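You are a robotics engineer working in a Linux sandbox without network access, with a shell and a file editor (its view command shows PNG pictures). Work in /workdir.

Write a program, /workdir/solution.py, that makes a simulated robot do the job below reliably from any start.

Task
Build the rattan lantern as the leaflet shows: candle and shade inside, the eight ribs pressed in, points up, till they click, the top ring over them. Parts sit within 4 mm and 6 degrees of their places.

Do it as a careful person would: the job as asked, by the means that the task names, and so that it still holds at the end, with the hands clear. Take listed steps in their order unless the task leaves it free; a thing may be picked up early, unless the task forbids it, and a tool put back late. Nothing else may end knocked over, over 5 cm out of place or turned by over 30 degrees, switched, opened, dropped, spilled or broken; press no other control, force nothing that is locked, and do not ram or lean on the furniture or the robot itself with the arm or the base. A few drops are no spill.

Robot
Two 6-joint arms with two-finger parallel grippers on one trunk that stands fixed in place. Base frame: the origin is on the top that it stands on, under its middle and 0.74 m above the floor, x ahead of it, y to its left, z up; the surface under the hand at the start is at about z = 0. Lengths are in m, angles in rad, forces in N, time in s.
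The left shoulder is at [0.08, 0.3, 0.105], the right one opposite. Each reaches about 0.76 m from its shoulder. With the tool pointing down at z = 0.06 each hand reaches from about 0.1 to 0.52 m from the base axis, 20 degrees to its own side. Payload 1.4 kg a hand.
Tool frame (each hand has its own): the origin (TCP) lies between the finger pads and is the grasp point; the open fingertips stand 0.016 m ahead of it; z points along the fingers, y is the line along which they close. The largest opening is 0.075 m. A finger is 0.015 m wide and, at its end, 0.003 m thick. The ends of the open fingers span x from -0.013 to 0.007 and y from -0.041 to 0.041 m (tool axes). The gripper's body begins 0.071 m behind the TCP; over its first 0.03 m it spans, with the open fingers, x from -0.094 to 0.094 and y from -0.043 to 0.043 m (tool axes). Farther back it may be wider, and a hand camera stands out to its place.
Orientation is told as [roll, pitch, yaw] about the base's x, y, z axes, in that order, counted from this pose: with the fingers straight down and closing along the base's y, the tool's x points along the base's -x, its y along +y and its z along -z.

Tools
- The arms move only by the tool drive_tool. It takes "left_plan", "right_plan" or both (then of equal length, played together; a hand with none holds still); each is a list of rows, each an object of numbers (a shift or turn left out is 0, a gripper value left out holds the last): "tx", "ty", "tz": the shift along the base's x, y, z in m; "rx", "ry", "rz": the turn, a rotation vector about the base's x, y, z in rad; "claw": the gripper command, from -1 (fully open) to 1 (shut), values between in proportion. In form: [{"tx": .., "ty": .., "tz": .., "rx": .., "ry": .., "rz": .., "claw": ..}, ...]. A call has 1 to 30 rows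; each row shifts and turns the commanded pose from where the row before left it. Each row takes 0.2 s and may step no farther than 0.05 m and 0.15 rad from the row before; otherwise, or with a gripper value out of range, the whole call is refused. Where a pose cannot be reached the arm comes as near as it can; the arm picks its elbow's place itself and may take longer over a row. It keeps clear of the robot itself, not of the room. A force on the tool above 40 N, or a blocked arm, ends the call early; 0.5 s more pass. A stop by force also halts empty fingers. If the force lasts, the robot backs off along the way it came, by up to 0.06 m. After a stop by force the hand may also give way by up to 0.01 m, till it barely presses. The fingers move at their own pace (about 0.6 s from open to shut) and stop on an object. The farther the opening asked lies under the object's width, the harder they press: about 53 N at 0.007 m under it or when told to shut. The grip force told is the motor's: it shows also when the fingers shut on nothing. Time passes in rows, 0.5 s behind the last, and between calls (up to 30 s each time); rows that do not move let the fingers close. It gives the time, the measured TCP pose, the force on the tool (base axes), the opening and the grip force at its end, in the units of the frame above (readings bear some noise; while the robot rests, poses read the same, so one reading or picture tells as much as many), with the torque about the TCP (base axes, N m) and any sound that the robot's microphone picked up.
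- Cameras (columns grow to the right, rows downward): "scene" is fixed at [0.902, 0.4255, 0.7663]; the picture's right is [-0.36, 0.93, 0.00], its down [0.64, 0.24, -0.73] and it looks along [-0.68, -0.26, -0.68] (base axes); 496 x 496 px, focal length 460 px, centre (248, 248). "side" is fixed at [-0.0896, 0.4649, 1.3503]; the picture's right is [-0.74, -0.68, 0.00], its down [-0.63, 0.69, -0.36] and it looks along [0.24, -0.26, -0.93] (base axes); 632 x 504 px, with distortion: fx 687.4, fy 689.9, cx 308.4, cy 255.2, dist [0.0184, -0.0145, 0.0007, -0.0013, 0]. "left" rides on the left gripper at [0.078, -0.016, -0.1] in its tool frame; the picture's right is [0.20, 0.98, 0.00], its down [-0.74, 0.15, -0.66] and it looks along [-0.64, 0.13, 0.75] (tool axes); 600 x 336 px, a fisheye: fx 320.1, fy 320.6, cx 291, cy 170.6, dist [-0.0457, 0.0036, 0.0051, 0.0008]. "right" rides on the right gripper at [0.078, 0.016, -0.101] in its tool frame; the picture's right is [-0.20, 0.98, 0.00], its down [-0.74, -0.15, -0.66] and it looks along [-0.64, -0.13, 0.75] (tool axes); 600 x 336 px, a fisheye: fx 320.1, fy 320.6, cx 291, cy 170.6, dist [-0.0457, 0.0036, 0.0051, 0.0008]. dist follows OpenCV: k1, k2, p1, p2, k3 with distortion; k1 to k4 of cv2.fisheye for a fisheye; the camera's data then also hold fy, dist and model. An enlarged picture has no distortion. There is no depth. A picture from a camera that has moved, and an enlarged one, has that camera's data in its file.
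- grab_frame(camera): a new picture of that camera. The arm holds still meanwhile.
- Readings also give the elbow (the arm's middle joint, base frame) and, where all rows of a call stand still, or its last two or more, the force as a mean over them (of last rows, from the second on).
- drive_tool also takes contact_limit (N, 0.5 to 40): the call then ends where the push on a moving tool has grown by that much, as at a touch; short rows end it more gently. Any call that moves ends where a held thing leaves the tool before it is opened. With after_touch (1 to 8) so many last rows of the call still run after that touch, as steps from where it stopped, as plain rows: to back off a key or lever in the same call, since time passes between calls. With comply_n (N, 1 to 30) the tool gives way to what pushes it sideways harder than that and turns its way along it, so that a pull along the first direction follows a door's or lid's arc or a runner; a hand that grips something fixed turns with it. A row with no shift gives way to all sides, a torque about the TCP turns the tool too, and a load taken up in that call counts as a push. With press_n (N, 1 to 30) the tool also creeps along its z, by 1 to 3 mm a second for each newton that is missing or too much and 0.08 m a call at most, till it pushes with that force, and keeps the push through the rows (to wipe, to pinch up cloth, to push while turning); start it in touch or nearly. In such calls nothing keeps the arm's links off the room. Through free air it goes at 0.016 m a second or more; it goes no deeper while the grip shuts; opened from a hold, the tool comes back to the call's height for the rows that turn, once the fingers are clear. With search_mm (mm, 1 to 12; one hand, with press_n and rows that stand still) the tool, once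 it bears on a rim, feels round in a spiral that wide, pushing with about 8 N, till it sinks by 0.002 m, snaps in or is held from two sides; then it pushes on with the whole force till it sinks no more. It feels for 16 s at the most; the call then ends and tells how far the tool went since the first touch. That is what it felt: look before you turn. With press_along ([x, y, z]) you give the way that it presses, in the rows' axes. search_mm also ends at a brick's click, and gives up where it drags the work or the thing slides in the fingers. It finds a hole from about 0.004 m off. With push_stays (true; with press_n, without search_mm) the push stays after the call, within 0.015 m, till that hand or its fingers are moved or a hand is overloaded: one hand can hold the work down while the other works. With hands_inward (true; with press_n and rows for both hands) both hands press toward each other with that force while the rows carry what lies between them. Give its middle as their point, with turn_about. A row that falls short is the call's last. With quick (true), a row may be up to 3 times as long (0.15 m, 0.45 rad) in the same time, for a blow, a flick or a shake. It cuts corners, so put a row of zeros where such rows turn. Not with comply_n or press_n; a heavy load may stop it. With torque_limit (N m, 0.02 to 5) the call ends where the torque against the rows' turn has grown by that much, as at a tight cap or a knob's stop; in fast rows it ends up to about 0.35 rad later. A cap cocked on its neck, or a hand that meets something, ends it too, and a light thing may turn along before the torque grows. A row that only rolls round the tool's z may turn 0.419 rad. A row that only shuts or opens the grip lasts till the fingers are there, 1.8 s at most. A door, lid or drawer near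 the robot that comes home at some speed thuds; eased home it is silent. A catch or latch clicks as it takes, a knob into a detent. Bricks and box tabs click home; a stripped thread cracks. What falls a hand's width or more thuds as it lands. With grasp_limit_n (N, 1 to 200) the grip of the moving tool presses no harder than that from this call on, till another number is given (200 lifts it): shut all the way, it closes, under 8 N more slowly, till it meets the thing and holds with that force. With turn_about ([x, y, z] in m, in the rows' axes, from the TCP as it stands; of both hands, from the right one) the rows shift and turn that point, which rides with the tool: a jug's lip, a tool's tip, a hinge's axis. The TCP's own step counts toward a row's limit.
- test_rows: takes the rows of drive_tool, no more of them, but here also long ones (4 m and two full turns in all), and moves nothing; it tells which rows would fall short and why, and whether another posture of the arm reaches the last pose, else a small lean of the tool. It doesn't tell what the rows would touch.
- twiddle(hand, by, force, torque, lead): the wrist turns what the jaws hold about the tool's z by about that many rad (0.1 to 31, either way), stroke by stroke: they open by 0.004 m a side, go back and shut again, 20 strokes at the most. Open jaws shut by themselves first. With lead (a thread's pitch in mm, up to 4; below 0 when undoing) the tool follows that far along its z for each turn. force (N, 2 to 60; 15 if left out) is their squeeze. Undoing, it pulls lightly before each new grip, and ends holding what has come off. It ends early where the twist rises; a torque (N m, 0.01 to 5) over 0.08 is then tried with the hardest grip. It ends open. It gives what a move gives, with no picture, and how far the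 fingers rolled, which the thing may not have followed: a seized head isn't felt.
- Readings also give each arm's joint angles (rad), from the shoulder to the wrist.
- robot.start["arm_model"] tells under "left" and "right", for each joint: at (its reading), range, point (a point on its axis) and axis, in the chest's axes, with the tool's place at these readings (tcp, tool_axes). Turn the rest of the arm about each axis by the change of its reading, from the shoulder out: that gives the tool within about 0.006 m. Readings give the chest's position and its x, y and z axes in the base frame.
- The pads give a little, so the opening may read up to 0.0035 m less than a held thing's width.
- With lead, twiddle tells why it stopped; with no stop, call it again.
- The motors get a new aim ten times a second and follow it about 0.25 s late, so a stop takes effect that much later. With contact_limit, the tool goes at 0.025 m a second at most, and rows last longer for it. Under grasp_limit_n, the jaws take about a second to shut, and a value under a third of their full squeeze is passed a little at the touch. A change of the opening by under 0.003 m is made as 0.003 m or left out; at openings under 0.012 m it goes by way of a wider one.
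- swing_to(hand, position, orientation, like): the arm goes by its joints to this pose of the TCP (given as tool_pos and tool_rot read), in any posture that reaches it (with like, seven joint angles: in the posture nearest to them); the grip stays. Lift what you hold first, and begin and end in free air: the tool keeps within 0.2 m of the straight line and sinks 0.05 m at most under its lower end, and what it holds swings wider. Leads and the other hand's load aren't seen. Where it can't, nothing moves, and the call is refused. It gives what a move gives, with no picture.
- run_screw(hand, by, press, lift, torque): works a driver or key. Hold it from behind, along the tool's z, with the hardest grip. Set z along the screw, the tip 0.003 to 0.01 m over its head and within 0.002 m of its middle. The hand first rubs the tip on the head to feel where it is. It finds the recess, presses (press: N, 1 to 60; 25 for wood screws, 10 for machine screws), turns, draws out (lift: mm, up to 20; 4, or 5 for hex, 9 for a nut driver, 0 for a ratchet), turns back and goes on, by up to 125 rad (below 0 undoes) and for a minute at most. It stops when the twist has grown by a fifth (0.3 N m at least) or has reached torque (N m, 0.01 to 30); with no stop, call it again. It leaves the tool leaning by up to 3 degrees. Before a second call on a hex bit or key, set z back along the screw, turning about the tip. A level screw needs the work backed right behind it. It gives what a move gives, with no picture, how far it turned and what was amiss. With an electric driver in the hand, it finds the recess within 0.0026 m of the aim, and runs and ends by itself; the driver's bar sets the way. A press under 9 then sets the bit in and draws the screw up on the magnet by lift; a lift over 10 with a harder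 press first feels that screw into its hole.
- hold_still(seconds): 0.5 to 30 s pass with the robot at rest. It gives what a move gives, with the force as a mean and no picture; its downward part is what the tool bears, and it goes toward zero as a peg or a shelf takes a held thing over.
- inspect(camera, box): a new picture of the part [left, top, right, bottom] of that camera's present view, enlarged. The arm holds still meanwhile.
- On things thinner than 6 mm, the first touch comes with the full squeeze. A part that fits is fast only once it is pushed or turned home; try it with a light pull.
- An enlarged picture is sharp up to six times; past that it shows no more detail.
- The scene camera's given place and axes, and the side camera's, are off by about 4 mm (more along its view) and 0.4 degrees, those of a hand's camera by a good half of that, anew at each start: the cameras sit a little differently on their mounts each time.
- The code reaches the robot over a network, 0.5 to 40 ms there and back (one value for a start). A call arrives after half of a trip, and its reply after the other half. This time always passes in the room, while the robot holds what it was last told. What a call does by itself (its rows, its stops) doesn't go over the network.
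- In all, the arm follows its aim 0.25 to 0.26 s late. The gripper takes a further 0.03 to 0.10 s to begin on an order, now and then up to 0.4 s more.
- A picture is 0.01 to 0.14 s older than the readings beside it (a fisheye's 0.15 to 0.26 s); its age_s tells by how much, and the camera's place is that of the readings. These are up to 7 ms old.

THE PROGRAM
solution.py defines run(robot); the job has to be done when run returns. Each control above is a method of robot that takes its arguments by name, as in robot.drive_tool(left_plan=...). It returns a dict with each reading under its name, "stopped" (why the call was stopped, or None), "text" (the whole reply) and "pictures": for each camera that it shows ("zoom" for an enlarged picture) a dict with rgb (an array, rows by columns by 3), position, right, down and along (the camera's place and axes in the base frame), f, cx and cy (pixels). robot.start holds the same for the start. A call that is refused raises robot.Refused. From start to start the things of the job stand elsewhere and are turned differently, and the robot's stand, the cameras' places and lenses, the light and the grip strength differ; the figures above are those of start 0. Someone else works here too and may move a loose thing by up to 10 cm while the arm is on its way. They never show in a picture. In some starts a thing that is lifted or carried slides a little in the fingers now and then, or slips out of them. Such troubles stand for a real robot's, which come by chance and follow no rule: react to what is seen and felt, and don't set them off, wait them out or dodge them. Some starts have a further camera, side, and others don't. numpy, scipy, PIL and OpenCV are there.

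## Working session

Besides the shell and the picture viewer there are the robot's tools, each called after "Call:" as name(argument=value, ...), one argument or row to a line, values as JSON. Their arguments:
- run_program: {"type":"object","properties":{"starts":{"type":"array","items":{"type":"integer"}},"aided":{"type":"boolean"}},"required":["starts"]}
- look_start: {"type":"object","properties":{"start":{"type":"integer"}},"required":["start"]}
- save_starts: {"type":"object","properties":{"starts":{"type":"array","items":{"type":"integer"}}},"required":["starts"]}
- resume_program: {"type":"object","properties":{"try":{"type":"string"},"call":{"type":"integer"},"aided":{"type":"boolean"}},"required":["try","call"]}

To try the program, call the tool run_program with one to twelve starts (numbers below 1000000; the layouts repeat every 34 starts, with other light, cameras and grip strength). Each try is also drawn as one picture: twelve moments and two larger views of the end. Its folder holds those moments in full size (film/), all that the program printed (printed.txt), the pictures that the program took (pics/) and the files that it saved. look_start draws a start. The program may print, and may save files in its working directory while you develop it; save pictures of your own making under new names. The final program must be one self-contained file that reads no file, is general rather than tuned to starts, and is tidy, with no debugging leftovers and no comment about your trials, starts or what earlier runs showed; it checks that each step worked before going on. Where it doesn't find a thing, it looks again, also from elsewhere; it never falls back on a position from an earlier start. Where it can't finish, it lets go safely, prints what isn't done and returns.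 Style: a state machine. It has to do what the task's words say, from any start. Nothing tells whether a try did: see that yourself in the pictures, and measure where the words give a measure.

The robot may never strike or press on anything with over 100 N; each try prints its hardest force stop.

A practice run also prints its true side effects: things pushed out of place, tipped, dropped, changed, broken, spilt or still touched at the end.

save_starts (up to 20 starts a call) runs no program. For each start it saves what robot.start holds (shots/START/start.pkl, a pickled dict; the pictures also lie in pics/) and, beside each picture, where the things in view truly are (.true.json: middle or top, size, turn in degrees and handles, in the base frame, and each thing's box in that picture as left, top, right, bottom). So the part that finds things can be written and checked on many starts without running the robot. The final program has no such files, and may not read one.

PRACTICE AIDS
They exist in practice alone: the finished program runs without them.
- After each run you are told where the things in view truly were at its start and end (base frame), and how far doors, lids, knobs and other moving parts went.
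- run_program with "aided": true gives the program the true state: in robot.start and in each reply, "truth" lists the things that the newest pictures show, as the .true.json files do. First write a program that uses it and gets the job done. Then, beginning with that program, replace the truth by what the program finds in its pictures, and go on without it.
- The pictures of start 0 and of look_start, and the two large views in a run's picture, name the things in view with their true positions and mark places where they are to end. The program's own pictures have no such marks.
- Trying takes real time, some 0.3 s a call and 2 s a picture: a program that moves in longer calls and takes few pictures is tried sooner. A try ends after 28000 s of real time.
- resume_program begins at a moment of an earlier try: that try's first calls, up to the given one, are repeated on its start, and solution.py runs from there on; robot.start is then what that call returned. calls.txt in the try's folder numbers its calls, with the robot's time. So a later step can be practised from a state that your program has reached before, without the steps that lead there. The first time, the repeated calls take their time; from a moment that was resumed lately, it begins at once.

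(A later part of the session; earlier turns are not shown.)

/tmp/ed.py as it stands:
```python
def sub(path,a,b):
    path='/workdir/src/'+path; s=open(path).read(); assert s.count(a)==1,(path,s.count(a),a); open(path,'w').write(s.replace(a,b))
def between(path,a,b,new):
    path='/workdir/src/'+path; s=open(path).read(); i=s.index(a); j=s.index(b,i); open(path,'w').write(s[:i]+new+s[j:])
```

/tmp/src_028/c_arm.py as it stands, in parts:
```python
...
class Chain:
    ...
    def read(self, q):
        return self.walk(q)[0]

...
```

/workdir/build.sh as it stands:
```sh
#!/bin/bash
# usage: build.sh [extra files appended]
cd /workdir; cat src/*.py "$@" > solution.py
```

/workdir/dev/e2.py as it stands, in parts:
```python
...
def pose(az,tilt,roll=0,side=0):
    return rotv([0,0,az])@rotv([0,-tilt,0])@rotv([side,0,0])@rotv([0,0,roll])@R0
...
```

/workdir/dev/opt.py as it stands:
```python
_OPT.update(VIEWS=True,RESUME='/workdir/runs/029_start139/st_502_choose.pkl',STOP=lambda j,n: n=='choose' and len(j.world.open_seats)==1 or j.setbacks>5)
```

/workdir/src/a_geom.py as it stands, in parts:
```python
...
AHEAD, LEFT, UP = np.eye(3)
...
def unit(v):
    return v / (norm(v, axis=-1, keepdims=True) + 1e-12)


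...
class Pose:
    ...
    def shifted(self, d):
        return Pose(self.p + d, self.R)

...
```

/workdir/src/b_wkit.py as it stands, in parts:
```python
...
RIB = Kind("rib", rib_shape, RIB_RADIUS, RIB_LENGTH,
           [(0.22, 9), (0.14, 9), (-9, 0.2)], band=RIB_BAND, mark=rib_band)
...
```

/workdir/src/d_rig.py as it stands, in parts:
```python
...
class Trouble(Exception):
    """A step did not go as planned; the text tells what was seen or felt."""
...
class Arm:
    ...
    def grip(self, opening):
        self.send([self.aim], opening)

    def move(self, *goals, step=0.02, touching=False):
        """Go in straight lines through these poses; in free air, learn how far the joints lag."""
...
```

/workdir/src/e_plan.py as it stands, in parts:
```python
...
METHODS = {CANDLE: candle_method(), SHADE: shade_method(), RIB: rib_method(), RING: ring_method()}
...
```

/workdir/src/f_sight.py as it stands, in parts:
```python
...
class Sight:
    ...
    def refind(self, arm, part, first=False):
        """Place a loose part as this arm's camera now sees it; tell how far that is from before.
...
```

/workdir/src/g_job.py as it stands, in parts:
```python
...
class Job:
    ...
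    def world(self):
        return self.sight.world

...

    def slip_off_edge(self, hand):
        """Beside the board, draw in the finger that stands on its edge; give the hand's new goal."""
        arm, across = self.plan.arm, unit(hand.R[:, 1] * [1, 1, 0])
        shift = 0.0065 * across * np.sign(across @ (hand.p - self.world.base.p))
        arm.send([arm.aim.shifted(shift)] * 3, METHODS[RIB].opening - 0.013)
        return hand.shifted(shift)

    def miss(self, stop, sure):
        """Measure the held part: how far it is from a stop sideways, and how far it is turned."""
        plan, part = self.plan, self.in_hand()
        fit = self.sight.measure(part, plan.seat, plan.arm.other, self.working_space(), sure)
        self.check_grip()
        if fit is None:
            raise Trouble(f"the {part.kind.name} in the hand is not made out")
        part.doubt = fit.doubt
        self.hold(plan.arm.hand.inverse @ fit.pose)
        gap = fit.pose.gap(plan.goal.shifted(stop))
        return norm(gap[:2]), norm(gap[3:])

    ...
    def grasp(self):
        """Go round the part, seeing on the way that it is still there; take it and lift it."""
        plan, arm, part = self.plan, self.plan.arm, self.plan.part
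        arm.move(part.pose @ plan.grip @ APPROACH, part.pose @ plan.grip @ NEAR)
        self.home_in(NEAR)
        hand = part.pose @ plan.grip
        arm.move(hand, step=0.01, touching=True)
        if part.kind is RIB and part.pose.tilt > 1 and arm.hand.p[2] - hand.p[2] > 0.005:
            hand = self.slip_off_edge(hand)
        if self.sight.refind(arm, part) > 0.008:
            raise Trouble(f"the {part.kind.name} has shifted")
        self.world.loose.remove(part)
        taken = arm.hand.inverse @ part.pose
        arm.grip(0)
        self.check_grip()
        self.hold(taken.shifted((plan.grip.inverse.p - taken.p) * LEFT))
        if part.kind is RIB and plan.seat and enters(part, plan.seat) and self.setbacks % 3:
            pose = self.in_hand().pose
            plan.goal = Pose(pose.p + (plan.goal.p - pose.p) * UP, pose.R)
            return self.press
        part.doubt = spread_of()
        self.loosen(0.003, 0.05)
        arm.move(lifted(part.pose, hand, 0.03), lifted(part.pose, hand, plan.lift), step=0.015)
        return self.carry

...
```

Call:
resume_program(
  try="029_start139",
  call=502,
)

```text
start 139: the program ran to its end; ended at 1225 s after 131 calls; force stops 0; side effects: none; picture: runs/031_start139/film.png
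truly, at the start (base frame, m): battery candle middle [0.262, 0.383, 0.047], turned 55.0 degrees; woven shade middle [0.28, 0.586, 0.058], turned 90.0 degrees; top ring middle [0.395, 0.345, 0.017], turned -90.0 degrees; cane rib middle [0.285, -0.04, 0.084], turned -90.0 degrees; cane rib middle [0.285, -0.095, 0.084], turned -90.0 degrees; cane rib middle [0.285, -0.15, 0.084], turned -90.0 degrees; cane rib middle [0.285, -0.205, 0.084], turned -90.0 degrees; cane rib middle [0.37, -0.04, 0.084], turned -90.0 degrees; cane rib middle [0.37, -0.095, 0.084], turned -90.0 degrees; cane rib middle [0.37, -0.15, 0.084], turned -90.0 degrees; cane rib middle [0.37, -0.205, 0.084], turned -90.0 degrees; lantern base middle [0.32, 0.15, 0.024], turned -90.0 degrees; lantern work board middle [0.34, 0.15, 0.018], turned -90.0 degrees; leaflet middle [0.599, 0.068, 0.133], turned -90.0 degrees; teal work t-shirt middle [0.466, 0.698, 0.046], its own corners (two of the hem, then the upper outer ends) [[0.509, 0.797, 0.002], [0.49, 0.765, 0.002], [0.426, 0.795, 0.031], [0.44, 0.794, 0.004]], the middle of its top edge [0.445, 0.64, 0.079], 12% lying open
truly, at the end (base frame, m): battery candle middle [0.321, 0.151, 0.069], turned -27.0 degrees; woven shade middle [0.323, 0.149, 0.084], turned 22.0 degrees; top ring middle [0.395, 0.345, 0.017], turned -90.0 degrees; cane rib middle [0.264, 0.151, 0.092], turned -78.0 degrees; cane rib middle [0.32, 0.093, 0.092], turned -132.0 degrees; cane rib middle [0.378, 0.149, 0.092], turned -10.0 degrees; cane rib middle [0.361, 0.109, 0.092], turned -49.0 degrees; cane rib middle [0.282, 0.191, 0.092], turned -78.0 degrees; cane rib middle [0.322, 0.207, 0.092], turned -15.0 degrees; cane rib middle [0.362, 0.19, 0.092], turned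 -54.0 degrees; cane rib middle [0.524, -0.076, 0.006], turned -1.0 degrees; lantern work board middle [0.339, 0.15, 0.018], turned -90.0 degrees; lantern base middle [0.321, 0.15, 0.024], turned -91.0 degrees; leaflet middle [0.621, 0.078, 0.133], turned -85.0 degrees; teal work t-shirt middle [0.466, 0.698, 0.046], its own corners (two of the hem, then the upper outer ends) [[0.509, 0.797, 0.002], [0.49, 0.765, 0.002], [0.426, 0.795, 0.031], [0.44, 0.794, 0.004]], the middle of its top edge [0.445, 0.64, 0.079], 12% lying open
approach: the rib is not where it was seen
approach: the left arm has no free way
grasp: the rib is not in the fingers
grasp: the rib is not in the fingers
approach: the rib is not where it was seen
stopped
165 s, 633 calls
```

```bash
cd /workdir && grep -v "rightness" runs/031_start139/log.txt | awk '/STATE grasp/{p=1} /STATE survey|STATE choose/{p=0} p' | grep -v " tr " | cut -c1-200 | head -60
```

```text
[  48 c546] STATE grasp rib right w31.5
[  49 c547]    mv r err [-0.0, 0.1, 1.7] lag [-1.1, 2.7, 1.8, -3.8, -2.9, -3.2] F [-0.2, -0.2, 0.6] 
[  49 c548]    f16 rib 0.82 ri63/77 at [496.0, -142.2, 1.8] d [0.2, 2.8, -1.5] tilt [-1.0, 57.3] sd [0.4, 0.5, 1.0, 10.7]
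[  49 c548]    f17 rib 0.82 ri63/77 at [495.9, -142.0, 2.6] d [0.1, 3.0, -0.6] tilt [-0.9, 57.3] sd [0.4, 0.5, 1.0, 14.9]
[  49 c548]   refind False 3.6
[  50 c549]    mv r err [0.7, 0.7, 11.7] lag [-1.1, 2.7, 1.8, -3.8, -2.9, -3.2] F [-2.1, -6.2, 11.5] 
[  51 c550]   edge err [-5.2, 3.4, 10.9] 19.4
[  52 c551]    f18 rib 0.80 ri66/82 at [495.2, -143.4, 2.1] d [-0.7, -1.2, 0.3] tilt [-0.8, 57.3] sd [0.4, 0.4, 0.8, 8.9]
[  52 c551]    f19 rib 0.84 ri69/82 at [495.2, -143.3, 2.8] d [-0.7, -1.1, 1.1] tilt [-0.8, 57.3] sd [0.4, 0.5, 1.2, 12.3]
[  52 c551]   refind False 1.3
[  53 c552] PRINT grasp: the rib is not in the fingers
[  53 c552] STATE recover rib right w0.0
[  54 c554]    mv r err [2.5, 0.8, 0.8] lag [-2.5, -6.3, 19.0, -9.7, -6.7, -10.3] F [-2.3, 0.4, -1.6] 
[  86 c577] STATE grasp rib right w31.9
[  87 c578]    mv r err [0.3, -0.7, 2.2] lag [-0.8, 3.0, 4.1, -4.9, -6.2, -11.3] F [0.0, 0.0, 0.4] 
[  88 c579]    f33 rib 0.89 ri49/55 at [494.2, -145.4, 2.5] d [2.3, 0.6, -0.9] tilt [-0.4, 57.3] sd [0.4, 0.6, 0.9, 11.0]
[  88 c579]    f34 rib 0.91 ri50/55 at [494.3, -145.3, 2.3] d [2.3, 0.6, -1.1] tilt [-0.4, 57.3] sd [0.4, 0.6, 0.9, 15.0]
[  88 c579]   refind False 2.6
[  88 c580]    mv r err [-3.4, 1.6, 8.9] lag [-0.8, 3.0, 4.1, -4.9, -6.2, -11.3] F [-3.8, -2.9, 15.6] 
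[  89 c581]   edge err [-12.6, 0.4, 7.3] 19.4
[  90 c582]    f35 rib 0.93 ri37/40 at [494.4, -144.9, 2.0] d [0.2, 0.4, -0.4] tilt [-0.5, 57.3] sd [0.4, 0.7, 1.0, 11.3]
[  90 c582]    f36 rib 0.93 ri37/40 at [494.4, -144.8, 1.8] d [0.2, 0.5, -0.7] tilt [-0.5, 57.3] sd [0.4, 0.7, 1.3, 18.1]
[  90 c582]   refind False 0.5
[  90 c583] PRINT grasp: the rib is not in the fingers
[  90 c583] STATE recover rib right w0.0
[  92 c585]    mv r err [0.3, 0.9, 0.9] lag [-1.4, -0.5, 11.8, -8.8, -4.8, -13.0] F [-2.3, -0.8, -1.6] 
```

```bash
cd /workdir && python3 - <<'E'
exec(open('/tmp/ed.py').read())
sub('g_job.py','''        if part.kind is RIB and part.pose.tilt > 1 and arm.hand.p[2] - hand.p[2] > 0.005:
            hand = self.slip_off_edge(hand)
        if self.sight.refind(arm, part) > 0.008:
            raise Trouble(f"the {part.kind.name} has shifted")
''','''        if self.sight.refind(arm, part) > 0.008:
            raise Trouble(f"the {part.kind.name} has shifted")
        if part.kind is RIB and part.pose.tilt > 1 and arm.hand.p[2] - hand.p[2] > 0.005:
            hand = self.slip_off_edge(hand)
''')
between('g_job.py','    def slip_off_edge','    def miss','''    def slip_off_edge(self, hand):
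        """For a rib that lies beside the board, with a finger standing on its edge: go further out,
        and close till that finger has rolled the rib off and dropped. Give the hand's new goal."""
        arm, across = self.plan.arm, unit(hand.R[:, 1] * [1, 1, 0])
        hand = hand.shifted(0.008 * across * np.sign(across @ (hand.p - self.world.base.p)))
        for height in 0.016, 0:
            arm.move(hand.shifted(height * UP), step=0.005, touching=True)
        arm.grip(METHODS[RIB].width + 0.005)
        return hand

''')
E
./build.sh dev/hook.py
```

```text
(no output)
```

Call:
resume_program(
  try="029_start139",
  call=502,
)

```text
start 139: the program ran to its end; ended at 1018 s after 69 calls; force stops 0; side effects: none; picture: runs/032_start139/film.png
truly, at the start (base frame, m): battery candle middle [0.262, 0.383, 0.047], turned 55.0 degrees; woven shade middle [0.28, 0.586, 0.058], turned 90.0 degrees; top ring middle [0.395, 0.345, 0.017], turned -90.0 degrees; cane rib middle [0.285, -0.04, 0.084], turned -90.0 degrees; cane rib middle [0.285, -0.095, 0.084], turned -90.0 degrees; cane rib middle [0.285, -0.15, 0.084], turned -90.0 degrees; cane rib middle [0.285, -0.205, 0.084], turned -90.0 degrees; cane rib middle [0.37, -0.04, 0.084], turned -90.0 degrees; cane rib middle [0.37, -0.095, 0.084], turned -90.0 degrees; cane rib middle [0.37, -0.15, 0.084], turned -90.0 degrees; cane rib middle [0.37, -0.205, 0.084], turned -90.0 degrees; lantern base middle [0.32, 0.15, 0.024], turned -90.0 degrees; lantern work board middle [0.34, 0.15, 0.018], turned -90.0 degrees; leaflet middle [0.599, 0.068, 0.133], turned -90.0 degrees; teal work t-shirt middle [0.466, 0.698, 0.046], its own corners (two of the hem, then the upper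 outer ends) [[0.509, 0.797, 0.002], [0.49, 0.765, 0.002], [0.426, 0.795, 0.031], [0.44, 0.794, 0.004]], the middle of its top edge [0.445, 0.64, 0.079], 12% lying open
truly, at the end (base frame, m): battery candle middle [0.323, 0.151, 0.069], turned -27.0 degrees; woven shade middle [0.324, 0.15, 0.084], turned 22.0 degrees; top ring middle [0.395, 0.345, 0.017], turned -90.0 degrees; cane rib middle [0.265, 0.151, 0.092], turned -78.0 degrees; cane rib middle [0.321, 0.093, 0.092], turned -132.0 degrees; cane rib middle [0.379, 0.149, 0.092], turned -10.0 degrees; cane rib middle [0.362, 0.109, 0.092], turned -49.0 degrees; cane rib middle [0.283, 0.191, 0.092], turned -78.0 degrees; cane rib middle [0.323, 0.207, 0.092], turned -15.0 degrees; cane rib middle [0.363, 0.19, 0.092], turned -54.0 degrees; cane rib middle [0.281, 0.111, 0.092], turned -6.0 degrees; lantern base middle [0.322, 0.15, 0.024], turned -91.0 degrees; lantern work board middle [0.34, 0.15, 0.018], turned -90.0 degrees; leaflet middle [0.609, 0.075, 0.133], turned -88.0 degrees
The rib is laid down, to be taken anew.
stopped
70 s, 571 calls
```

```bash
cd /workdir && grep -v "rightness" runs/032_start139/log.txt | awk '/STATE grasp|plan/{p=1} /STATE survey|STATE choose/{p=0} p' | grep -v " tr \| f[0-9]" | cut -c1-200 | head -70
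```

```text
[   2 c502]   plan c7.5 right part [498.6, -146.5, 8.3] lean 115 lift 0.12 goal [-126.7, -43.4, 5.8] seat False q [77.0, 43.0, 77.0, 66.0, 115.0, -66.0]
[   2 c502] STATE approach rib right w3.4
[   5 c504]   refind True 3.5
[   8 c507]   refind False 5.4
[   8 c507] STATE grasp rib right w32.3
[   9 c508]    mv r err [1.4, 0.7, 2.4] lag [-1.5, -1.4, 10.7, -9.3, -3.0, -1.9] F [-0.9, -0.7, 0.5] 
[  10 c509]   refind False 3.8
[  10 c510]    mv r err [1.2, 1.9, 12.7] lag [-1.5, -1.4, 10.7, -9.3, -3.0, -1.9] F [-4.2, -10.8, 17.7] 
[  12 c511]   refind False 2.6
[  12 c512]    mv r err [-2.4, 1.6, 1.1] lag [-1.5, -1.4, 10.7, -9.3, -3.0, -1.9] F [-1.6, 0.0, 0.9] 
[  13 c513]    mv r err [-2.5, 3.7, 12.4] lag [-1.5, -1.4, 10.7, -9.3, -3.0, -1.9] F [-3.2, -5.4, 12.7] 
[  14 c514]   edge err [-0.5, 2.7, 4.3] 17.1
[  15 c516]    mv r err [-0.1, -0.4, -4.0] lag [-0.3, -1.0, -1.9, 1.1, -0.7, -5.6] F [-2.7, -0.8, -1.6] 
[  15 c516] STATE carry rib right w10.6
[  22 c518] STATE lay_aside rib right w10.6
[  23 c519]    mv r err [0.8, -0.3, 0.8] lag [0.0, 0.0, 0.0, 0.0, 0.0, 0.0] F [-0.1, 1.1, 1.2]  part rtz [0.6, -1.0, 0.1]
[  24 c521]    mv r err [0.9, 0.1, -1.4] lag [1.5, -6.4, 6.2, -4.0, -0.1, -2.1] F [0.1, -0.7, -0.9] 
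[  24 c521] PRINT The rib is laid down, to be taken anew.
[  24 c521]   plan c4.8 right part [194.9, 111.0, 14.8] lean 80 lift 0.05 goal [-40.3, -40.3, 8.5] seat True q [68.0, -0.0, 135.0, -34.0, 108.0, 3.0]
[  24 c521] STATE approach rib right w27.4
[  27 c524]   refind True 3.8
[  30 c527]   refind False 5.9
[  30 c527] STATE grasp rib right w31.9
[  30 c528]    mv r err [0.9, -0.7, 2.4] lag [1.0, 5.9, -1.8, 0.2, -2.8, -4.4] F [-0.5, -0.3, 0.3] 
[  31 c529]   refind False 3.2
[  32 c530]    mv r err [0.5, -1.1, 0.9] lag [1.0, 5.9, -1.8, 0.2, -2.8, -4.4] F [1.9, -1.8, 5.2] 
[  32 c531]   refind False 0.9
[  34 c533]    mv r err [-0.0, 0.5, -2.6] lag [0.3, 1.9, -2.7, 2.6, -2.9, -6.0] F [0.8, 0.3, -1.1] 
[  34 c533] STATE carry rib right w10.6
[  40 c535] STATE align rib right w10.6
[  47 c539]   miss rtz [0.1, 1.3, -1.5] turn 1.0
[  48 c540]    mv r err [0.5, -0.2, -0.5] lag [2.2, -0.5, -2.5, 4.5, 2.5, -5.6] F [-0.8, 0.5, 0.6] 
[  49 c542]   miss rtz [0.6, 0.6, -0.5] turn 0.6
[  50 c543]    mv r err [0.2, 1.4, 1.6] lag [1.0, -2.2, 5.2, -3.0, -0.6, -9.4] F [-0.2, 0.6, -0.3] 
[  52 c545]   miss rtz [1.2, 1.0, 1.5] turn 0.3
[  52 c546]    mv r err [0.1, -1.0, -0.6] lag [2.5, -0.5, 2.2, -2.3, 1.5, -10.2] F [0.0, -0.2, 0.8] 
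[  54 c548]   miss rtz [-0.9, -0.3, -0.6] turn 0.3
[  54 c549]    mv r err [-0.4, -0.7, 0.2] lag [4.1, 2.5, -0.6, -1.6, 6.0, -12.4] F [-0.4, -0.3, 0.6] 
[  56 c551]   miss rtz [-0.5, 0.7, 0.2] turn 0.4
[  56 c551] STATE insert rib right w10.6
[  57 c552]    mv r err [0.0, 0.4, 0.1] lag [4.0, 1.3, -2.6, 5.1, 7.2, -8.0] F [0.5, -0.4, 0.6] 
[  57 c553]    mv r err [1.3, 2.4, 7.7] lag [4.0, 1.3, -2.6, 5.1, 7.2, -8.0] F [0.0, 0.0, 2.9]  part rtz [6.6, -0.7, 13.0]
[  58 c554]    mv r err [0.1, 0.1, 0.5] lag [3.6, 1.2, -0.2, 1.8, 6.9, -3.5] F [0.8, 0.8, -0.3] 
[  59 c556]   miss rtz [-0.1, -0.9, 0.5] turn 1.3
[  60 c557]    mv r err [1.2, -0.9, -0.6] lag [6.2, 1.3, -1.2, 1.8, 8.3, -2.1] F [0.7, 0.0, 0.9] 
[  62 c559]   miss rtz [-0.5, -1.7, -0.6] turn 0.2
[  62 c560]    mv r err [-0.3, 0.6, 0.1] lag [6.1, 0.9, 1.7, -2.7, 10.1, -2.4] F [0.5, -0.4, -0.2] 
[  64 c562]   miss rtz [-0.0, 0.6, 0.1] turn 0.2
[  64 c563]    mv r err [-0.2, -0.1, 0.2] lag [7.1, 2.2, 3.5, -8.3, 13.1, -3.6] F [-1.0, 0.4, 0.2] 
[  65 c564]    mv r err [-0.7, 0.5, -0.1] lag [7.1, 2.2, 3.5, -8.3, 13.1, -3.6] F [0.2, 0.0, -0.2]  part rtz [0.7, 0.7, 4.9]
[  65 c564] STATE press rib right w10.6
[  68 c568]    !! right snap None [-2.0, -3.1, 14.3] 
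[  69 c569]    mv r err [0.5, 1.4, 7.0] lag [7.1, 2.2, 3.5, -8.3, 13.1, -3.6] F [-2.9, -6.2, 4.6]  part rtz [5.9, -0.2, -1.7]
[  69 c569] STATE release rib right w10.6
[  70 c571]    mv r err [-0.6, 1.1, 0.3] lag [2.7, -0.4, 3.8, -3.1, 4.6, -4.6] F [0.0, 0.3, -1.5] 
[  70 c571] STATE check rib right w27.4
```

```bash
cd /workdir && cp -r src /tmp/src_032 && echo "_OPT.update(VIEWS=True,DROP=dict(candle=0.4,shade=0.4,rib=0.5,ring=0.8),LIFT=0.1)" > dev/opt.py; ./build.sh dev/hook.py dev/drop.py
```

```text
(no output)
```

Call:
run_program(
  starts=[149,150,152,153,156,157,158,159],
)

```text
start 149: the program ran to its end; ended at 1412 s after 814 calls; force stops 0; side effects: none; picture: runs/033_start149/film.png
truly, at the start (base frame, m): battery candle middle [0.266, 0.292, 0.047], turned 61.0 degrees; woven shade middle [0.253, 0.538, 0.062], turned 14.0 degrees; top ring middle [0.395, 0.345, 0.017], turned -90.0 degrees; cane rib middle [0.285, -0.04, 0.084], turned -90.0 degrees; cane rib middle [0.285, -0.095, 0.084], turned -90.0 degrees; cane rib middle [0.285, -0.15, 0.084], turned -90.0 degrees; cane rib middle [0.285, -0.205, 0.084], turned -90.0 degrees; cane rib middle [0.37, -0.04, 0.084], turned -90.0 degrees; cane rib middle [0.37, -0.095, 0.084], turned -90.0 degrees; cane rib middle [0.37, -0.15, 0.084], turned -90.0 degrees; cane rib middle [0.37, -0.205, 0.084], turned -90.0 degrees; lantern base middle [0.32, 0.15, 0.024], turned -90.0 degrees; lantern work board middle [0.34, 0.15, 0.018], turned -90.0 degrees; leaflet middle [0.614, 0.178, 0.133], turned -91.0 degrees; teal work t-shirt middle [0.466, 0.698, 0.046], its own corners (two of the hem, then the upper outer ends) [[0.509, 0.797, 0.002], [0.49, 0.765, 0.002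], [0.426, 0.795, 0.031], [0.44, 0.794, 0.004]], the middle of its top edge [0.445, 0.64, 0.079], 12% lying open
truly, at the end (base frame, m): battery candle middle [0.321, 0.149, 0.069], turned 1.0 degrees; woven shade middle [0.321, 0.148, 0.084], turned -64.0 degrees; top ring middle [0.321, 0.149, 0.144], turned -45.0 degrees; cane rib middle [0.264, 0.149, 0.092], turned 78.0 degrees; cane rib middle [0.321, 0.206, 0.092], turned -18.0 degrees; cane rib middle [0.378, 0.15, 0.092], turned -33.0 degrees; cane rib middle [0.361, 0.109, 0.092], turned -50.0 degrees; cane rib middle [0.321, 0.092, 0.092], turned 90.0 degrees; cane rib middle [0.28, 0.19, 0.092], turned -32.0 degrees; cane rib middle [0.361, 0.19, 0.092], turned -57.0 degrees; cane rib middle [0.28, 0.109, 0.092], turned -2.0 degrees; lantern base middle [0.321, 0.149, 0.024], turned -90.0 degrees; lantern work board middle [0.34, 0.15, 0.018], turned -90.0 degrees; teal work t-shirt middle [0.466, 0.698, 0.046], its own corners (two of the hem, then the upper outer ends) [[0.509, 0.797, 0.002], [0.49, 0.765, 0.002], [0.426, 0.795, 0.031], [0.44, 0.794, 0.004]], the middle of its top edge [0.445, 0.64, 0.079], 12% lying open
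DROP rib carry 24 26 [28.0, 78.0, 72.0]
carry: dropped
The rib is laid down, to be taken anew.
DROP rib carry 6 21 [29.0, -73.0, 264.0]
carry: dropped
choose: no arm can take the rib as it seems to lie
DROP rib carry 9 10 [81.0, -7.0, 50.0]
carry: dropped
The rib is laid down, to be taken anew.
DROP rib carry 30 36 [-15.0, -85.0, 228.0]
carry: dropped
approach: the rib is not where it was seen
grasp: the rib is not in the fingers
The rib is laid down, to be taken anew.
DROP ring carry 14 16 [21.0, 22.0, 197.0]
carry: dropped
All parts are in their places; 8 of 8 ribs were heard to click.
1289 s, 814 calls

start 150: the program ran to its end; ended at 1204 s after 679 calls; force stops 0; side effects: none; picture: runs/033_start150/film.png
truly, at the start (base frame, m): battery candle middle [0.272, 0.273, 0.047], turned 35.0 degrees; woven shade middle [0.261, 0.514, 0.062], turned -21.0 degrees; top ring middle [0.395, 0.345, 0.017], turned -90.0 degrees; cane rib middle [0.285, -0.04, 0.084], turned -90.0 degrees; cane rib middle [0.285, -0.095, 0.084], turned -90.0 degrees; cane rib middle [0.285, -0.15, 0.084], turned -90.0 degrees; cane rib middle [0.285, -0.205, 0.084], turned -90.0 degrees; cane rib middle [0.37, -0.04, 0.084], turned -90.0 degrees; cane rib middle [0.37, -0.095, 0.084], turned -90.0 degrees; cane rib middle [0.37, -0.15, 0.084], turned -90.0 degrees; cane rib middle [0.37, -0.205, 0.084], turned -90.0 degrees; lantern base middle [0.32, 0.15, 0.024], turned -90.0 degrees; lantern work board middle [0.34, 0.15, 0.018], turned -90.0 degrees; leaflet middle [0.616, 0.12, 0.133], turned -95.0 degrees; teal work t-shirt middle [0.466, 0.698, 0.046], its own corners (two of the hem, then the upper outer ends) [[0.509, 0.797, 0.002], [0.49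, 0.765, 0.002], [0.426, 0.795, 0.031], [0.44, 0.794, 0.004]], the middle of its top edge [0.445, 0.64, 0.079], 12% lying open
truly, at the end (base frame, m): battery candle middle [0.322, 0.15, 0.069], turned 45.0 degrees; woven shade middle [0.322, 0.15, 0.084], turned -107.0 degrees; top ring middle [0.395, 0.345, 0.017], turned -90.0 degrees; cane rib middle [0.378, 0.151, 0.092], turned -32.0 degrees; cane rib middle [0.28, 0.19, 0.092], turned -16.0 degrees; cane rib middle [0.264, 0.15, 0.092], turned 168.0 degrees; cane rib middle [0.281, 0.11, 0.092], turned -49.0 degrees; cane rib middle [0.361, 0.191, 0.092], turned -72.0 degrees; cane rib middle [0.32, 0.207, 0.092], turned -16.0 degrees; cane rib middle [0.017, 0.107, 0.006], turned -167.0 degrees; cane rib middle [0.361, 0.11, 0.092], turned -178.0 degrees
DROP candle carry 4 10 [-20.0, 83.0, 98.0]
carry: dropped
DROP rib carry 16 22 [127.0, 16.0, 149.0]
carry: dropped
DROP rib carry 21 21 [-58.0, 57.0, 47.0]
carry: dropped
DROP rib carry 7 11 [-30.0, -140.0, 82.0]
carry: dropped
The rib is laid down, to be taken anew.
carry: the left arm has no free way
DROP rib carry 30 38 [29.0, -8.0, 271.0]
carry: dropped
The rib is laid down, to be taken anew.
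DROP rib carry 26 33 [43.0, 163.0, 131.0]
carry: dropped
choose: no arm can take the rib as it seems to lie
choose: no arm can take the rib as it seems to lie
survey: the left arm stopped: out of reach
recover: the left arm stopped: out of reach
recover: the left arm stopped: out of reach
recover: the left arm stopped: out of reach
recover: the left arm stopped: out of reach
recover: the left arm stopped: out of reach
recover: the left arm stopped: out of reach
recover: the left arm stopped: out of reach
recover: the left arm stopped: out of reach
recover: the left arm stopped: out of reach
Not done: rib, ring
1104 s, 679 calls

start 152: the program ran to its end; ended at 1162 s after 672 calls; force stops 0; side effects: none; picture: runs/033_start152/film.png
truly, at the start (base frame, m): battery candle middle [0.199, 0.408, 0.047], turned -151.0 degrees; woven shade middle [0.309, 0.513, 0.062], turned 165.0 degrees; top ring middle [0.349, 0.341, 0.017], turned 4.0 degrees; cane rib middle [0.285, -0.04, 0.084], turned -90.0 degrees; cane rib middle [0.285, -0.095, 0.084], turned -90.0 degrees; cane rib middle [0.285, -0.15, 0.084], turned -90.0 degrees; cane rib middle [0.285, -0.205, 0.084], turned -90.0 degrees; cane rib middle [0.37, -0.04, 0.084], turned -90.0 degrees; cane rib middle [0.37, -0.095, 0.084], turned -90.0 degrees; cane rib middle [0.37, -0.15, 0.084], turned -90.0 degrees; cane rib middle [0.37, -0.205, 0.084], turned -90.0 degrees; lantern base middle [0.32, 0.15, 0.024], turned -90.0 degrees; lantern work board middle [0.34, 0.15, 0.018], turned -90.0 degrees; leaflet middle [0.599, 0.147, 0.133], turned -89.0 degrees; teal work t-shirt middle [0.466, 0.698, 0.046], its own corners (two of the hem, then the upper outer ends) [[0.509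, 0.797, 0.002], [0.49, 0.765, 0.002], [0.426, 0.795, 0.031], [0.44, 0.794, 0.004]], the middle of its top edge [0.445, 0.64, 0.079], 12% lying open
truly, at the end (base frame, m): battery candle middle [0.323, 0.15, 0.069], turned -172.0 degrees; woven shade middle [0.325, 0.149, 0.084], turned 179.0 degrees; top ring middle [0.322, 0.15, 0.144], turned -91.0 degrees; cane rib middle [0.379, 0.149, 0.092], turned -32.0 degrees; cane rib middle [0.322, 0.093, 0.092], turned 92.0 degrees; cane rib middle [0.362, 0.109, 0.092], turned -72.0 degrees; cane rib middle [0.265, 0.151, 0.092], turned -29.0 degrees; cane rib middle [0.282, 0.191, 0.092], turned -78.0 degrees; cane rib middle [0.363, 0.19, 0.092], turned -61.0 degrees; cane rib middle [0.323, 0.207, 0.092], turned -18.0 degrees; cane rib middle [0.281, 0.11, 0.092], turned -63.0 degrees; lantern base middle [0.322, 0.15, 0.024], turned -91.0 degrees; lantern work board middle [0.341, 0.15, 0.018], turned -90.0 degrees; teal work t-shirt middle [0.466, 0.698, 0.046], its own corners (two of the hem, then the upper outer ends) [[0.509, 0.797, 0.002], [0.49, 0.765, 0.002], [0.426, 0.795, 0.031], [0.44, 0.794, 0.004]], the middle of its top edge [0.445, 0.64, 0.079], 12% lying open
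DROP candle grasp 10 10 [-120.0, 257.0, 120.0]
grasp: dropped
DROP shade carry 15 16 [7.0, 8.0, 117.0]
carry: dropped
DROP rib carry 7 17 [143.0, -117.0, 203.0]
carry: dropped
DROP rib carry 8 9 [54.0, -61.0, 49.0]
carry: dropped
The rib is laid down, to be taken anew.
DROP ring carry 10 15 [28.0, 75.0, 217.0]
carry: dropped
All parts are in their places; 8 of 8 ribs were heard to click.
1069 s, 672 calls

start 153: the program ran to its end; ended at 1265 s after 716 calls; force stops 0; side effects: none; picture: runs/033_start153/film.png
truly, at the start (base frame, m): battery candle middle [0.196, 0.197, 0.047], turned -23.0 degrees; woven shade middle [0.267, 0.508, 0.062], turned -45.0 degrees; top ring middle [0.402, 0.314, 0.017], turned 92.0 degrees; cane rib middle [0.285, -0.04, 0.084], turned -90.0 degrees; cane rib middle [0.285, -0.095, 0.084], turned -90.0 degrees; cane rib middle [0.285, -0.15, 0.084], turned -90.0 degrees; cane rib middle [0.285, -0.205, 0.084], turned -90.0 degrees; cane rib middle [0.37, -0.04, 0.084], turned -90.0 degrees; cane rib middle [0.37, -0.095, 0.084], turned -90.0 degrees; cane rib middle [0.37, -0.15, 0.084], turned -90.0 degrees; cane rib middle [0.37, -0.205, 0.084], turned -90.0 degrees; lantern base middle [0.32, 0.15, 0.024], turned -90.0 degrees; lantern work board middle [0.34, 0.15, 0.018], turned -90.0 degrees; leaflet middle [0.607, 0.096, 0.133], turned -93.0 degrees; teal work t-shirt middle [0.466, 0.698, 0.046], its own corners (two of the hem, then the upper outer ends) [[0.509, 0.797, 0.002], [0.49, 0.765, 0.002], [0.426, 0.795, 0.031], [0.44, 0.794, 0.004]], the middle of its top edge [0.445, 0.64, 0.079], 12% lying open
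truly, at the end (base frame, m): battery candle middle [0.322, 0.15, 0.069], turned -41.0 degrees; woven shade middle [0.323, 0.15, 0.084], turned -125.0 degrees; top ring middle [0.321, 0.15, 0.144], turned 91.0 degrees; cane rib middle [0.379, 0.151, 0.092], turned -30.0 degrees; cane rib middle [0.281, 0.19, 0.092], turned -21.0 degrees; cane rib middle [0.282, 0.109, 0.092], turned -59.0 degrees; cane rib middle [0.363, 0.11, 0.092], turned -46.0 degrees; cane rib middle [0.265, 0.149, 0.092], turned -179.0 degrees; cane rib middle [0.361, 0.191, 0.092], turned -76.0 degrees; cane rib middle [0.321, 0.207, 0.092], turned -18.0 degrees; cane rib middle [0.323, 0.093, 0.092], turned 48.0 degrees; lantern base middle [0.322, 0.15, 0.024], turned -89.0 degrees; lantern work board middle [0.34, 0.15, 0.018], turned -90.0 degrees; teal work t-shirt middle [0.466, 0.698, 0.046], its own corners (two of the hem, then the upper outer ends) [[0.509, 0.797, 0.002], [0.49, 0.765, 0.002], [0.426, 0.795, 0.031], [0.44, 0.794, 0.004]], the middle of its top edge [0.445, 0.64, 0.079], 12% lying open
DROP candle grasp 6 9 [-126.0, 50.0, 81.0]
grasp: dropped
DROP rib carry 7 10 [79.0, -51.0, 67.0]
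carry: dropped
DROP rib carry 10 13 [-13.0, -106.0, 63.0]
carry: dropped
The rib is laid down, to be taken anew.
DROP rib carry 17 17 [-56.0, 54.0, 46.0]
carry: dropped
DROP rib carry 13 36 [-98.0, 123.0, 50.0]
carry: dropped
choose: no arm can take the rib as it seems to lie
The rib is laid down, to be taken anew.
grasp: the left arm stopped: stopped in row 6 (left hand): the held thing left the tool; the commanded pose is now the measured one
All parts are in their places; 8 of 8 ribs were heard to click.
1139 s, 716 calls

start 156: the program ran to its end; ended at 1111 s after 682 calls; force stops 0; side effects: none; picture: runs/033_start156/film.png
truly, at the start (base frame, m): battery candle middle [0.216, 0.38, 0.047], turned 0.0 degrees; woven shade middle [0.262, 0.509, 0.062], turned 27.0 degrees; top ring middle [0.395, 0.345, 0.017], turned -90.0 degrees; cane rib middle [0.285, -0.04, 0.084], turned -90.0 degrees; cane rib middle [0.285, -0.095, 0.084], turned -90.0 degrees; cane rib middle [0.285, -0.15, 0.084], turned -90.0 degrees; cane rib middle [0.285, -0.205, 0.084], turned -90.0 degrees; cane rib middle [0.37, -0.04, 0.084], turned -90.0 degrees; cane rib middle [0.37, -0.095, 0.084], turned -90.0 degrees; cane rib middle [0.37, -0.15, 0.084], turned -90.0 degrees; cane rib middle [0.37, -0.205, 0.084], turned -90.0 degrees; lantern base middle [0.32, 0.15, 0.024], turned -90.0 degrees; leaflet middle [0.616, 0.245, 0.133], turned -90.0 degrees; lantern work board middle [0.34, 0.15, 0.018], turned -90.0 degrees; teal work t-shirt middle [0.466, 0.698, 0.046], its own corners (two of the hem, then the upper outer ends) [[0.509, 0.797, 0.002], [0.49, 0.765, 0.002], [0.426, 0.795, 0.031], [0.44, 0.794, 0.004]], the middle of its top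 edge [0.445, 0.64, 0.079], 12% lying open; red tape gun middle [0.269, -0.05, -0.183], turned 0.0 degrees
truly, at the end (base frame, m): battery candle middle [0.323, 0.15, 0.069], turned -90.0 degrees; woven shade middle [0.323, 0.15, 0.084], turned -51.0 degrees; top ring middle [0.322, 0.15, 0.144], turned -135.0 degrees; cane rib middle [0.379, 0.15, 0.092], turned -30.0 degrees; cane rib middle [0.282, 0.109, 0.092], turned -97.0 degrees; cane rib middle [0.362, 0.19, 0.092], turned -56.0 degrees; cane rib middle [0.265, 0.149, 0.092], turned -28.0 degrees; cane rib middle [0.281, 0.19, 0.092], turned -20.0 degrees; cane rib middle [0.321, 0.207, 0.092], turned -19.0 degrees; cane rib middle [0.362, 0.11, 0.092], turned -71.0 degrees; cane rib middle [0.322, 0.093, 0.092], turned -20.0 degrees; lantern base middle [0.322, 0.15, 0.024], turned -90.0 degrees; lantern work board middle [0.34, 0.15, 0.018], turned -90.0 degrees; teal work t-shirt middle [0.466, 0.698, 0.046], its own corners (two of the hem, then the upper outer ends) [[0.509, 0.797, 0.002], [0.49, 0.765, 0.002], [0.426, 0.795, 0.031], [0.44, 0.794, 0.004]], the middle of its top edge [0.445, 0.64, 0.079], 12% lying open; leaflet middle [0.616, 0.245, 0.133], turned -90.0 degrees
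truly, parts that move: small brown carton back bottom flap turns from 90 (shut) to 0 (open) degrees: 0 at the start, 0 to 0 on the way, 0 at the end; small brown carton right bottom flap turns from 90 (shut) to 0 (open) degrees: -0 at the start, -0 to -0 on the way, -0 at the end; small brown carton left bottom flap turns from 90 (shut) to 0 (open) degrees: 0 at the start, 0 to 0 on the way, 0 at the end; small brown carton front bottom flap turns from 90 (shut) to 0 (open) degrees: 0 at the start, 0 to 0 on the way, 0 at the end
DROP rib grasp 8 10 [52.0, -194.0, 96.0]
grasp: dropped
DROP rib grasp 7 10 [-32.0, -246.0, 84.0]
grasp: dropped
DROP rib carry 8 9 [-52.0, -63.0, 52.0]
carry: dropped
approach: the rib is not where it was seen
grasp: the left arm stopped: out of reach
grasp: the left arm stopped: out of reach
All parts are in their places; 8 of 8 ribs were heard to click.
1039 s, 682 calls

start 157: the program ran to its end; ended at 1062 s after 656 calls; force stops 0; side effects: none; picture: runs/033_start157/film.png
truly, at the start (base frame, m): battery candle middle [0.222, 0.376, 0.047], turned 31.0 degrees; woven shade middle [0.218, 0.504, 0.062], turned -119.0 degrees; top ring middle [0.371, 0.408, 0.017], turned -87.0 degrees; cane rib middle [0.285, -0.04, 0.084], turned -90.0 degrees; cane rib middle [0.285, -0.095, 0.084], turned -90.0 degrees; cane rib middle [0.285, -0.15, 0.084], turned -90.0 degrees; cane rib middle [0.285, -0.205, 0.084], turned -90.0 degrees; cane rib middle [0.37, -0.04, 0.084], turned -90.0 degrees; cane rib middle [0.37, -0.095, 0.084], turned -90.0 degrees; cane rib middle [0.37, -0.15, 0.084], turned -90.0 degrees; cane rib middle [0.37, -0.205, 0.084], turned -90.0 degrees; lantern base middle [0.32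, 0.15, 0.024], turned -90.0 degrees; leaflet middle [0.608, 0.214, 0.133], turned -88.0 degrees; lantern work board middle [0.34, 0.15, 0.018], turned -90.0 degrees; teal work t-shirt middle [0.466, 0.698, 0.046], its own corners (two of the hem, then the upper outer ends) [[0.509, 0.797, 0.002], [0.49, 0.765, 0.002], [0.426, 0.795, 0.031], [0.44, 0.794, 0.004]], the middle of its top edge [0.445, 0.64, 0.079], 12% lying open
truly, at the end (base frame, m): battery candle middle [0.321, 0.149, 0.069], turned -48.0 degrees; woven shade middle [0.322, 0.149, 0.084], turned 164.0 degrees; top ring middle [0.321, 0.149, 0.144], turned -135.0 degrees; cane rib middle [0.377, 0.149, 0.092], turned -31.0 degrees; cane rib middle [0.28, 0.109, 0.092], turned -99.0 degrees; cane rib middle [0.36, 0.109, 0.092], turned -62.0 degrees; cane rib middle [0.263, 0.149, 0.092], turned 116.0 degrees; cane rib middle [0.279, 0.189, 0.092], turned -75.0 degrees; cane rib middle [0.36, 0.19, 0.092], turned -71.0 degrees; cane rib middle [0.32, 0.206, 0.092], turned -19.0 degrees; cane rib middle [0.32, 0.092, 0.092], turned -90.0 degrees; lantern base middle [0.32, 0.149, 0.024], turned -90.0 degrees; lantern work board middle [0.34, 0.15, 0.018], turned -90.0 degrees; teal work t-shirt middle [0.466, 0.698, 0.046], its own corners (two of the hem, then the upper outer ends) [[0.509, 0.797, 0.002], [0.49, 0.765, 0.002], [0.426, 0.795, 0.031], [0.44, 0.794, 0.004]], the middle of its top edge [0.445, 0.64, 0.079], 12% lying open
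DROP rib carry 6 9 [47.0, -109.0, 70.0]
carry: dropped
DROP rib carry 10 12 [4.0, -101.0, 60.0]
carry: dropped
The rib is laid down, to be taken anew.
DROP rib carry 21 32 [-32.0, -116.0, 117.0]
carry: dropped
The rib is laid down, to be taken anew.
The rib is laid down, to be taken anew.
All parts are in their places; 8 of 8 ribs were heard to click.
996 s, 656 calls

start 158: the program ran to its end; ended at 1196 s after 679 calls; force stops 0; side effects: none; picture: runs/033_start158/film.png
truly, at the start (base frame, m): battery candle middle [0.204, 0.377, 0.047], turned -117.0 degrees; woven shade middle [0.31, 0.485, 0.062], turned -90.0 degrees; top ring middle [0.395, 0.345, 0.017], turned -90.0 degrees; cane rib middle [0.285, -0.04, 0.084], turned -90.0 degrees; cane rib middle [0.285, -0.095, 0.084], turned -90.0 degrees; cane rib middle [0.285, -0.15, 0.084], turned -90.0 degrees; cane rib middle [0.285, -0.205, 0.084], turned -90.0 degrees; cane rib middle [0.37, -0.04, 0.084], turned -90.0 degrees; cane rib middle [0.37, -0.095, 0.084], turned -90.0 degrees; cane rib middle [0.37, -0.15, 0.084], turned -90.0 degrees; cane rib middle [0.37, -0.205, 0.084], turned -90.0 degrees; lantern base middle [0.32, 0.15, 0.024], turned -90.0 degrees; lantern work board middle [0.34, 0.15, 0.018], turned -90.0 degrees; leaflet middle [0.627, 0.153, 0.133], turned -92.0 degrees; teal work t-shirt middle [0.466, 0.698, 0.046], its own corners (two of the hem, then the upper outer ends) [[0.509, 0.797, 0.002], [0.49, 0.765, 0.002], [0.426, 0.795, 0.031], [0.44, 0.794, 0.004]], the middle of its top edge [0.445, 0.64, 0.079], 12% lying open
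truly, at the end (base frame, m): battery candle middle [0.322, 0.15, 0.069], turned 143.0 degrees; woven shade middle [0.323, 0.15, 0.084], turned -152.0 degrees; top ring middle [0.32, 0.151, 0.144], turned -134.0 degrees; cane rib middle [0.32, 0.208, 0.092], turned -16.0 degrees; cane rib middle [0.36, 0.192, 0.092], turned -79.0 degrees; cane rib middle [0.281, 0.11, 0.092], turned -137.0 degrees; cane rib middle [0.362, 0.111, 0.092], turned -58.0 degrees; cane rib middle [0.264, 0.15, 0.092], turned -113.0 degrees; cane rib middle [0.378, 0.152, 0.092], turned -37.0 degrees; cane rib middle [0.322, 0.094, 0.092], turned -92.0 degrees; cane rib middle [0.28, 0.19, 0.092], turned -38.0 degrees; lantern base middle [0.321, 0.151, 0.024], turned -89.0 degrees; lantern work board middle [0.34, 0.15, 0.018], turned -90.0 degrees; teal work t-shirt middle [0.466, 0.698, 0.046], its own corners (two of the hem, then the upper outer ends) [[0.509, 0.797, 0.002], [0.49, 0.765, 0.002], [0.426, 0.795, 0.031], [0.44, 0.794, 0.004]], the middle of its top edge [0.445, 0.64, 0.079], 12% lying open
DROP candle carry 8 17 [-37.0, 152.0, 76.0]
carry: dropped
approach: the rib's place is unsure
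DROP rib carry 8 24 [29.0, -166.0, 200.0]
carry: dropped
DROP rib carry 5 10 [73.0, -100.0, 86.0]
carry: dropped
The rib is laid down, to be taken anew.
approach: the rib is not where it was seen
DROP rib carry 7 8 [86.0, -127.0, 65.0]
carry: dropped
grasp: the left arm stopped: stopped in row 8 (left hand): the held thing left the tool; the commanded pose is now the measured one
All parts are in their places; 8 of 8 ribs were heard to click.
1121 s, 679 calls

start 159: the program ran to its end; ended at 1222 s after 613 calls; force stops 0; side effects: none; picture: runs/033_start159/film.png
truly, at the start (base frame, m): battery candle middle [0.241, 0.353, 0.047], turned 81.0 degrees; woven shade middle [0.306, 0.514, 0.062], turned -141.0 degrees; top ring middle [0.395, 0.345, 0.017], turned -90.0 degrees; cane rib middle [0.285, -0.04, 0.084], turned -90.0 degrees; cane rib middle [0.285, -0.095, 0.084], turned -90.0 degrees; cane rib middle [0.285, -0.15, 0.084], turned -90.0 degrees; cane rib middle [0.285, -0.205, 0.084], turned -90.0 degrees; cane rib middle [0.37, -0.04, 0.084], turned -90.0 degrees; cane rib middle [0.37, -0.095, 0.084], turned -90.0 degrees; cane rib middle [0.37, -0.15, 0.084], turned -90.0 degrees; cane rib middle [0.37, -0.205, 0.084], turned -90.0 degrees; lantern base middle [0.32, 0.15, 0.024], turned -90.0 degrees; lantern work board middle [0.34, 0.15, 0.018], turned -90.0 degrees; leaflet middle [0.616, 0.114, 0.133], turned -88.0 degrees; teal work t-shirt middle [0.466, 0.698, 0.046], its own corners (two of the hem, then the upper outer ends) [[0.509, 0.797, 0.002], [0.49, 0.765, 0.002], [0.426, 0.795, 0.031], [0.44, 0.794, 0.004]], the middle of its top edge [0.445, 0.64, 0.079], 12% lying open; small brown carton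 left bottom flap middle [0.145, 0.385, -0.212], turned to 0.0 degrees (shut 90.0, open 0.0)
truly, at the end (base frame, m): battery candle middle [0.322, 0.15, 0.069], turned 9.0 degrees; woven shade middle [0.323, 0.15, 0.084], turned 101.0 degrees; top ring middle [0.395, 0.345, 0.017], turned -90.0 degrees; cane rib middle [0.362, 0.109, 0.092], turned -72.0 degrees; cane rib middle [0.321, 0.093, 0.092], turned -179.0 degrees; cane rib middle [0.265, 0.15, 0.092], turned -31.0 degrees; cane rib middle [0.052, 0.065, 0.006], turned 0.0 degrees; cane rib middle [0.379, 0.15, 0.092], turned -39.0 degrees; cane rib middle [0.282, 0.191, 0.092], turned -32.0 degrees; cane rib middle [0.363, 0.19, 0.092], turned -61.0 degrees; cane rib middle [0.322, 0.207, 0.092], turned -16.0 degrees
truly, parts that move: small brown carton left bottom flap turns from 90 (shut) to 0 (open) degrees: 0 at the start, 0 to 0 on the way, 0 at the end; small brown carton back bottom flap turns from 90 (shut) to 0 (open) degrees: 0 at the start, 0 to 0 on the way, 0 at the end; small brown carton right bottom flap turns from 90 (shut) to 0 (open) degrees: -0 at the start, -0 to -0 on the way, -0 at the end; small brown carton front bottom flap turns from 90 (shut) to 0 (open) degrees: 0 at the start, 0 to 0 on the way, 0 at the end
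DROP candle carry 4 14 [-38.0, 171.0, 106.0]
carry: dropped
DROP shade carry 13 16 [20.0, 50.0, 142.0]
carry: dropped
DROP rib carry 6 12 [-67.0, -121.0, 96.0]
carry: dropped
DROP rib carry 10 14 [-36.0, -156.0, 108.0]
carry: dropped
The rib is laid down, to be taken anew.
choose: no arm can take the rib as it seems to lie
choose: no arm can take the rib as it seems to lie
choose: no arm can take the rib as it seems to lie
survey: the left arm finds no way back
recover: the left arm finds no way back
recover: the left arm finds no way back
recover: the left arm finds no way back
recover: the left arm finds no way back
recover: the left arm finds no way back
recover: the left arm finds no way back
recover: the left arm finds no way back
recover: the left arm finds no way back
Not done: rib, ring
1267 s, 613 calls
```

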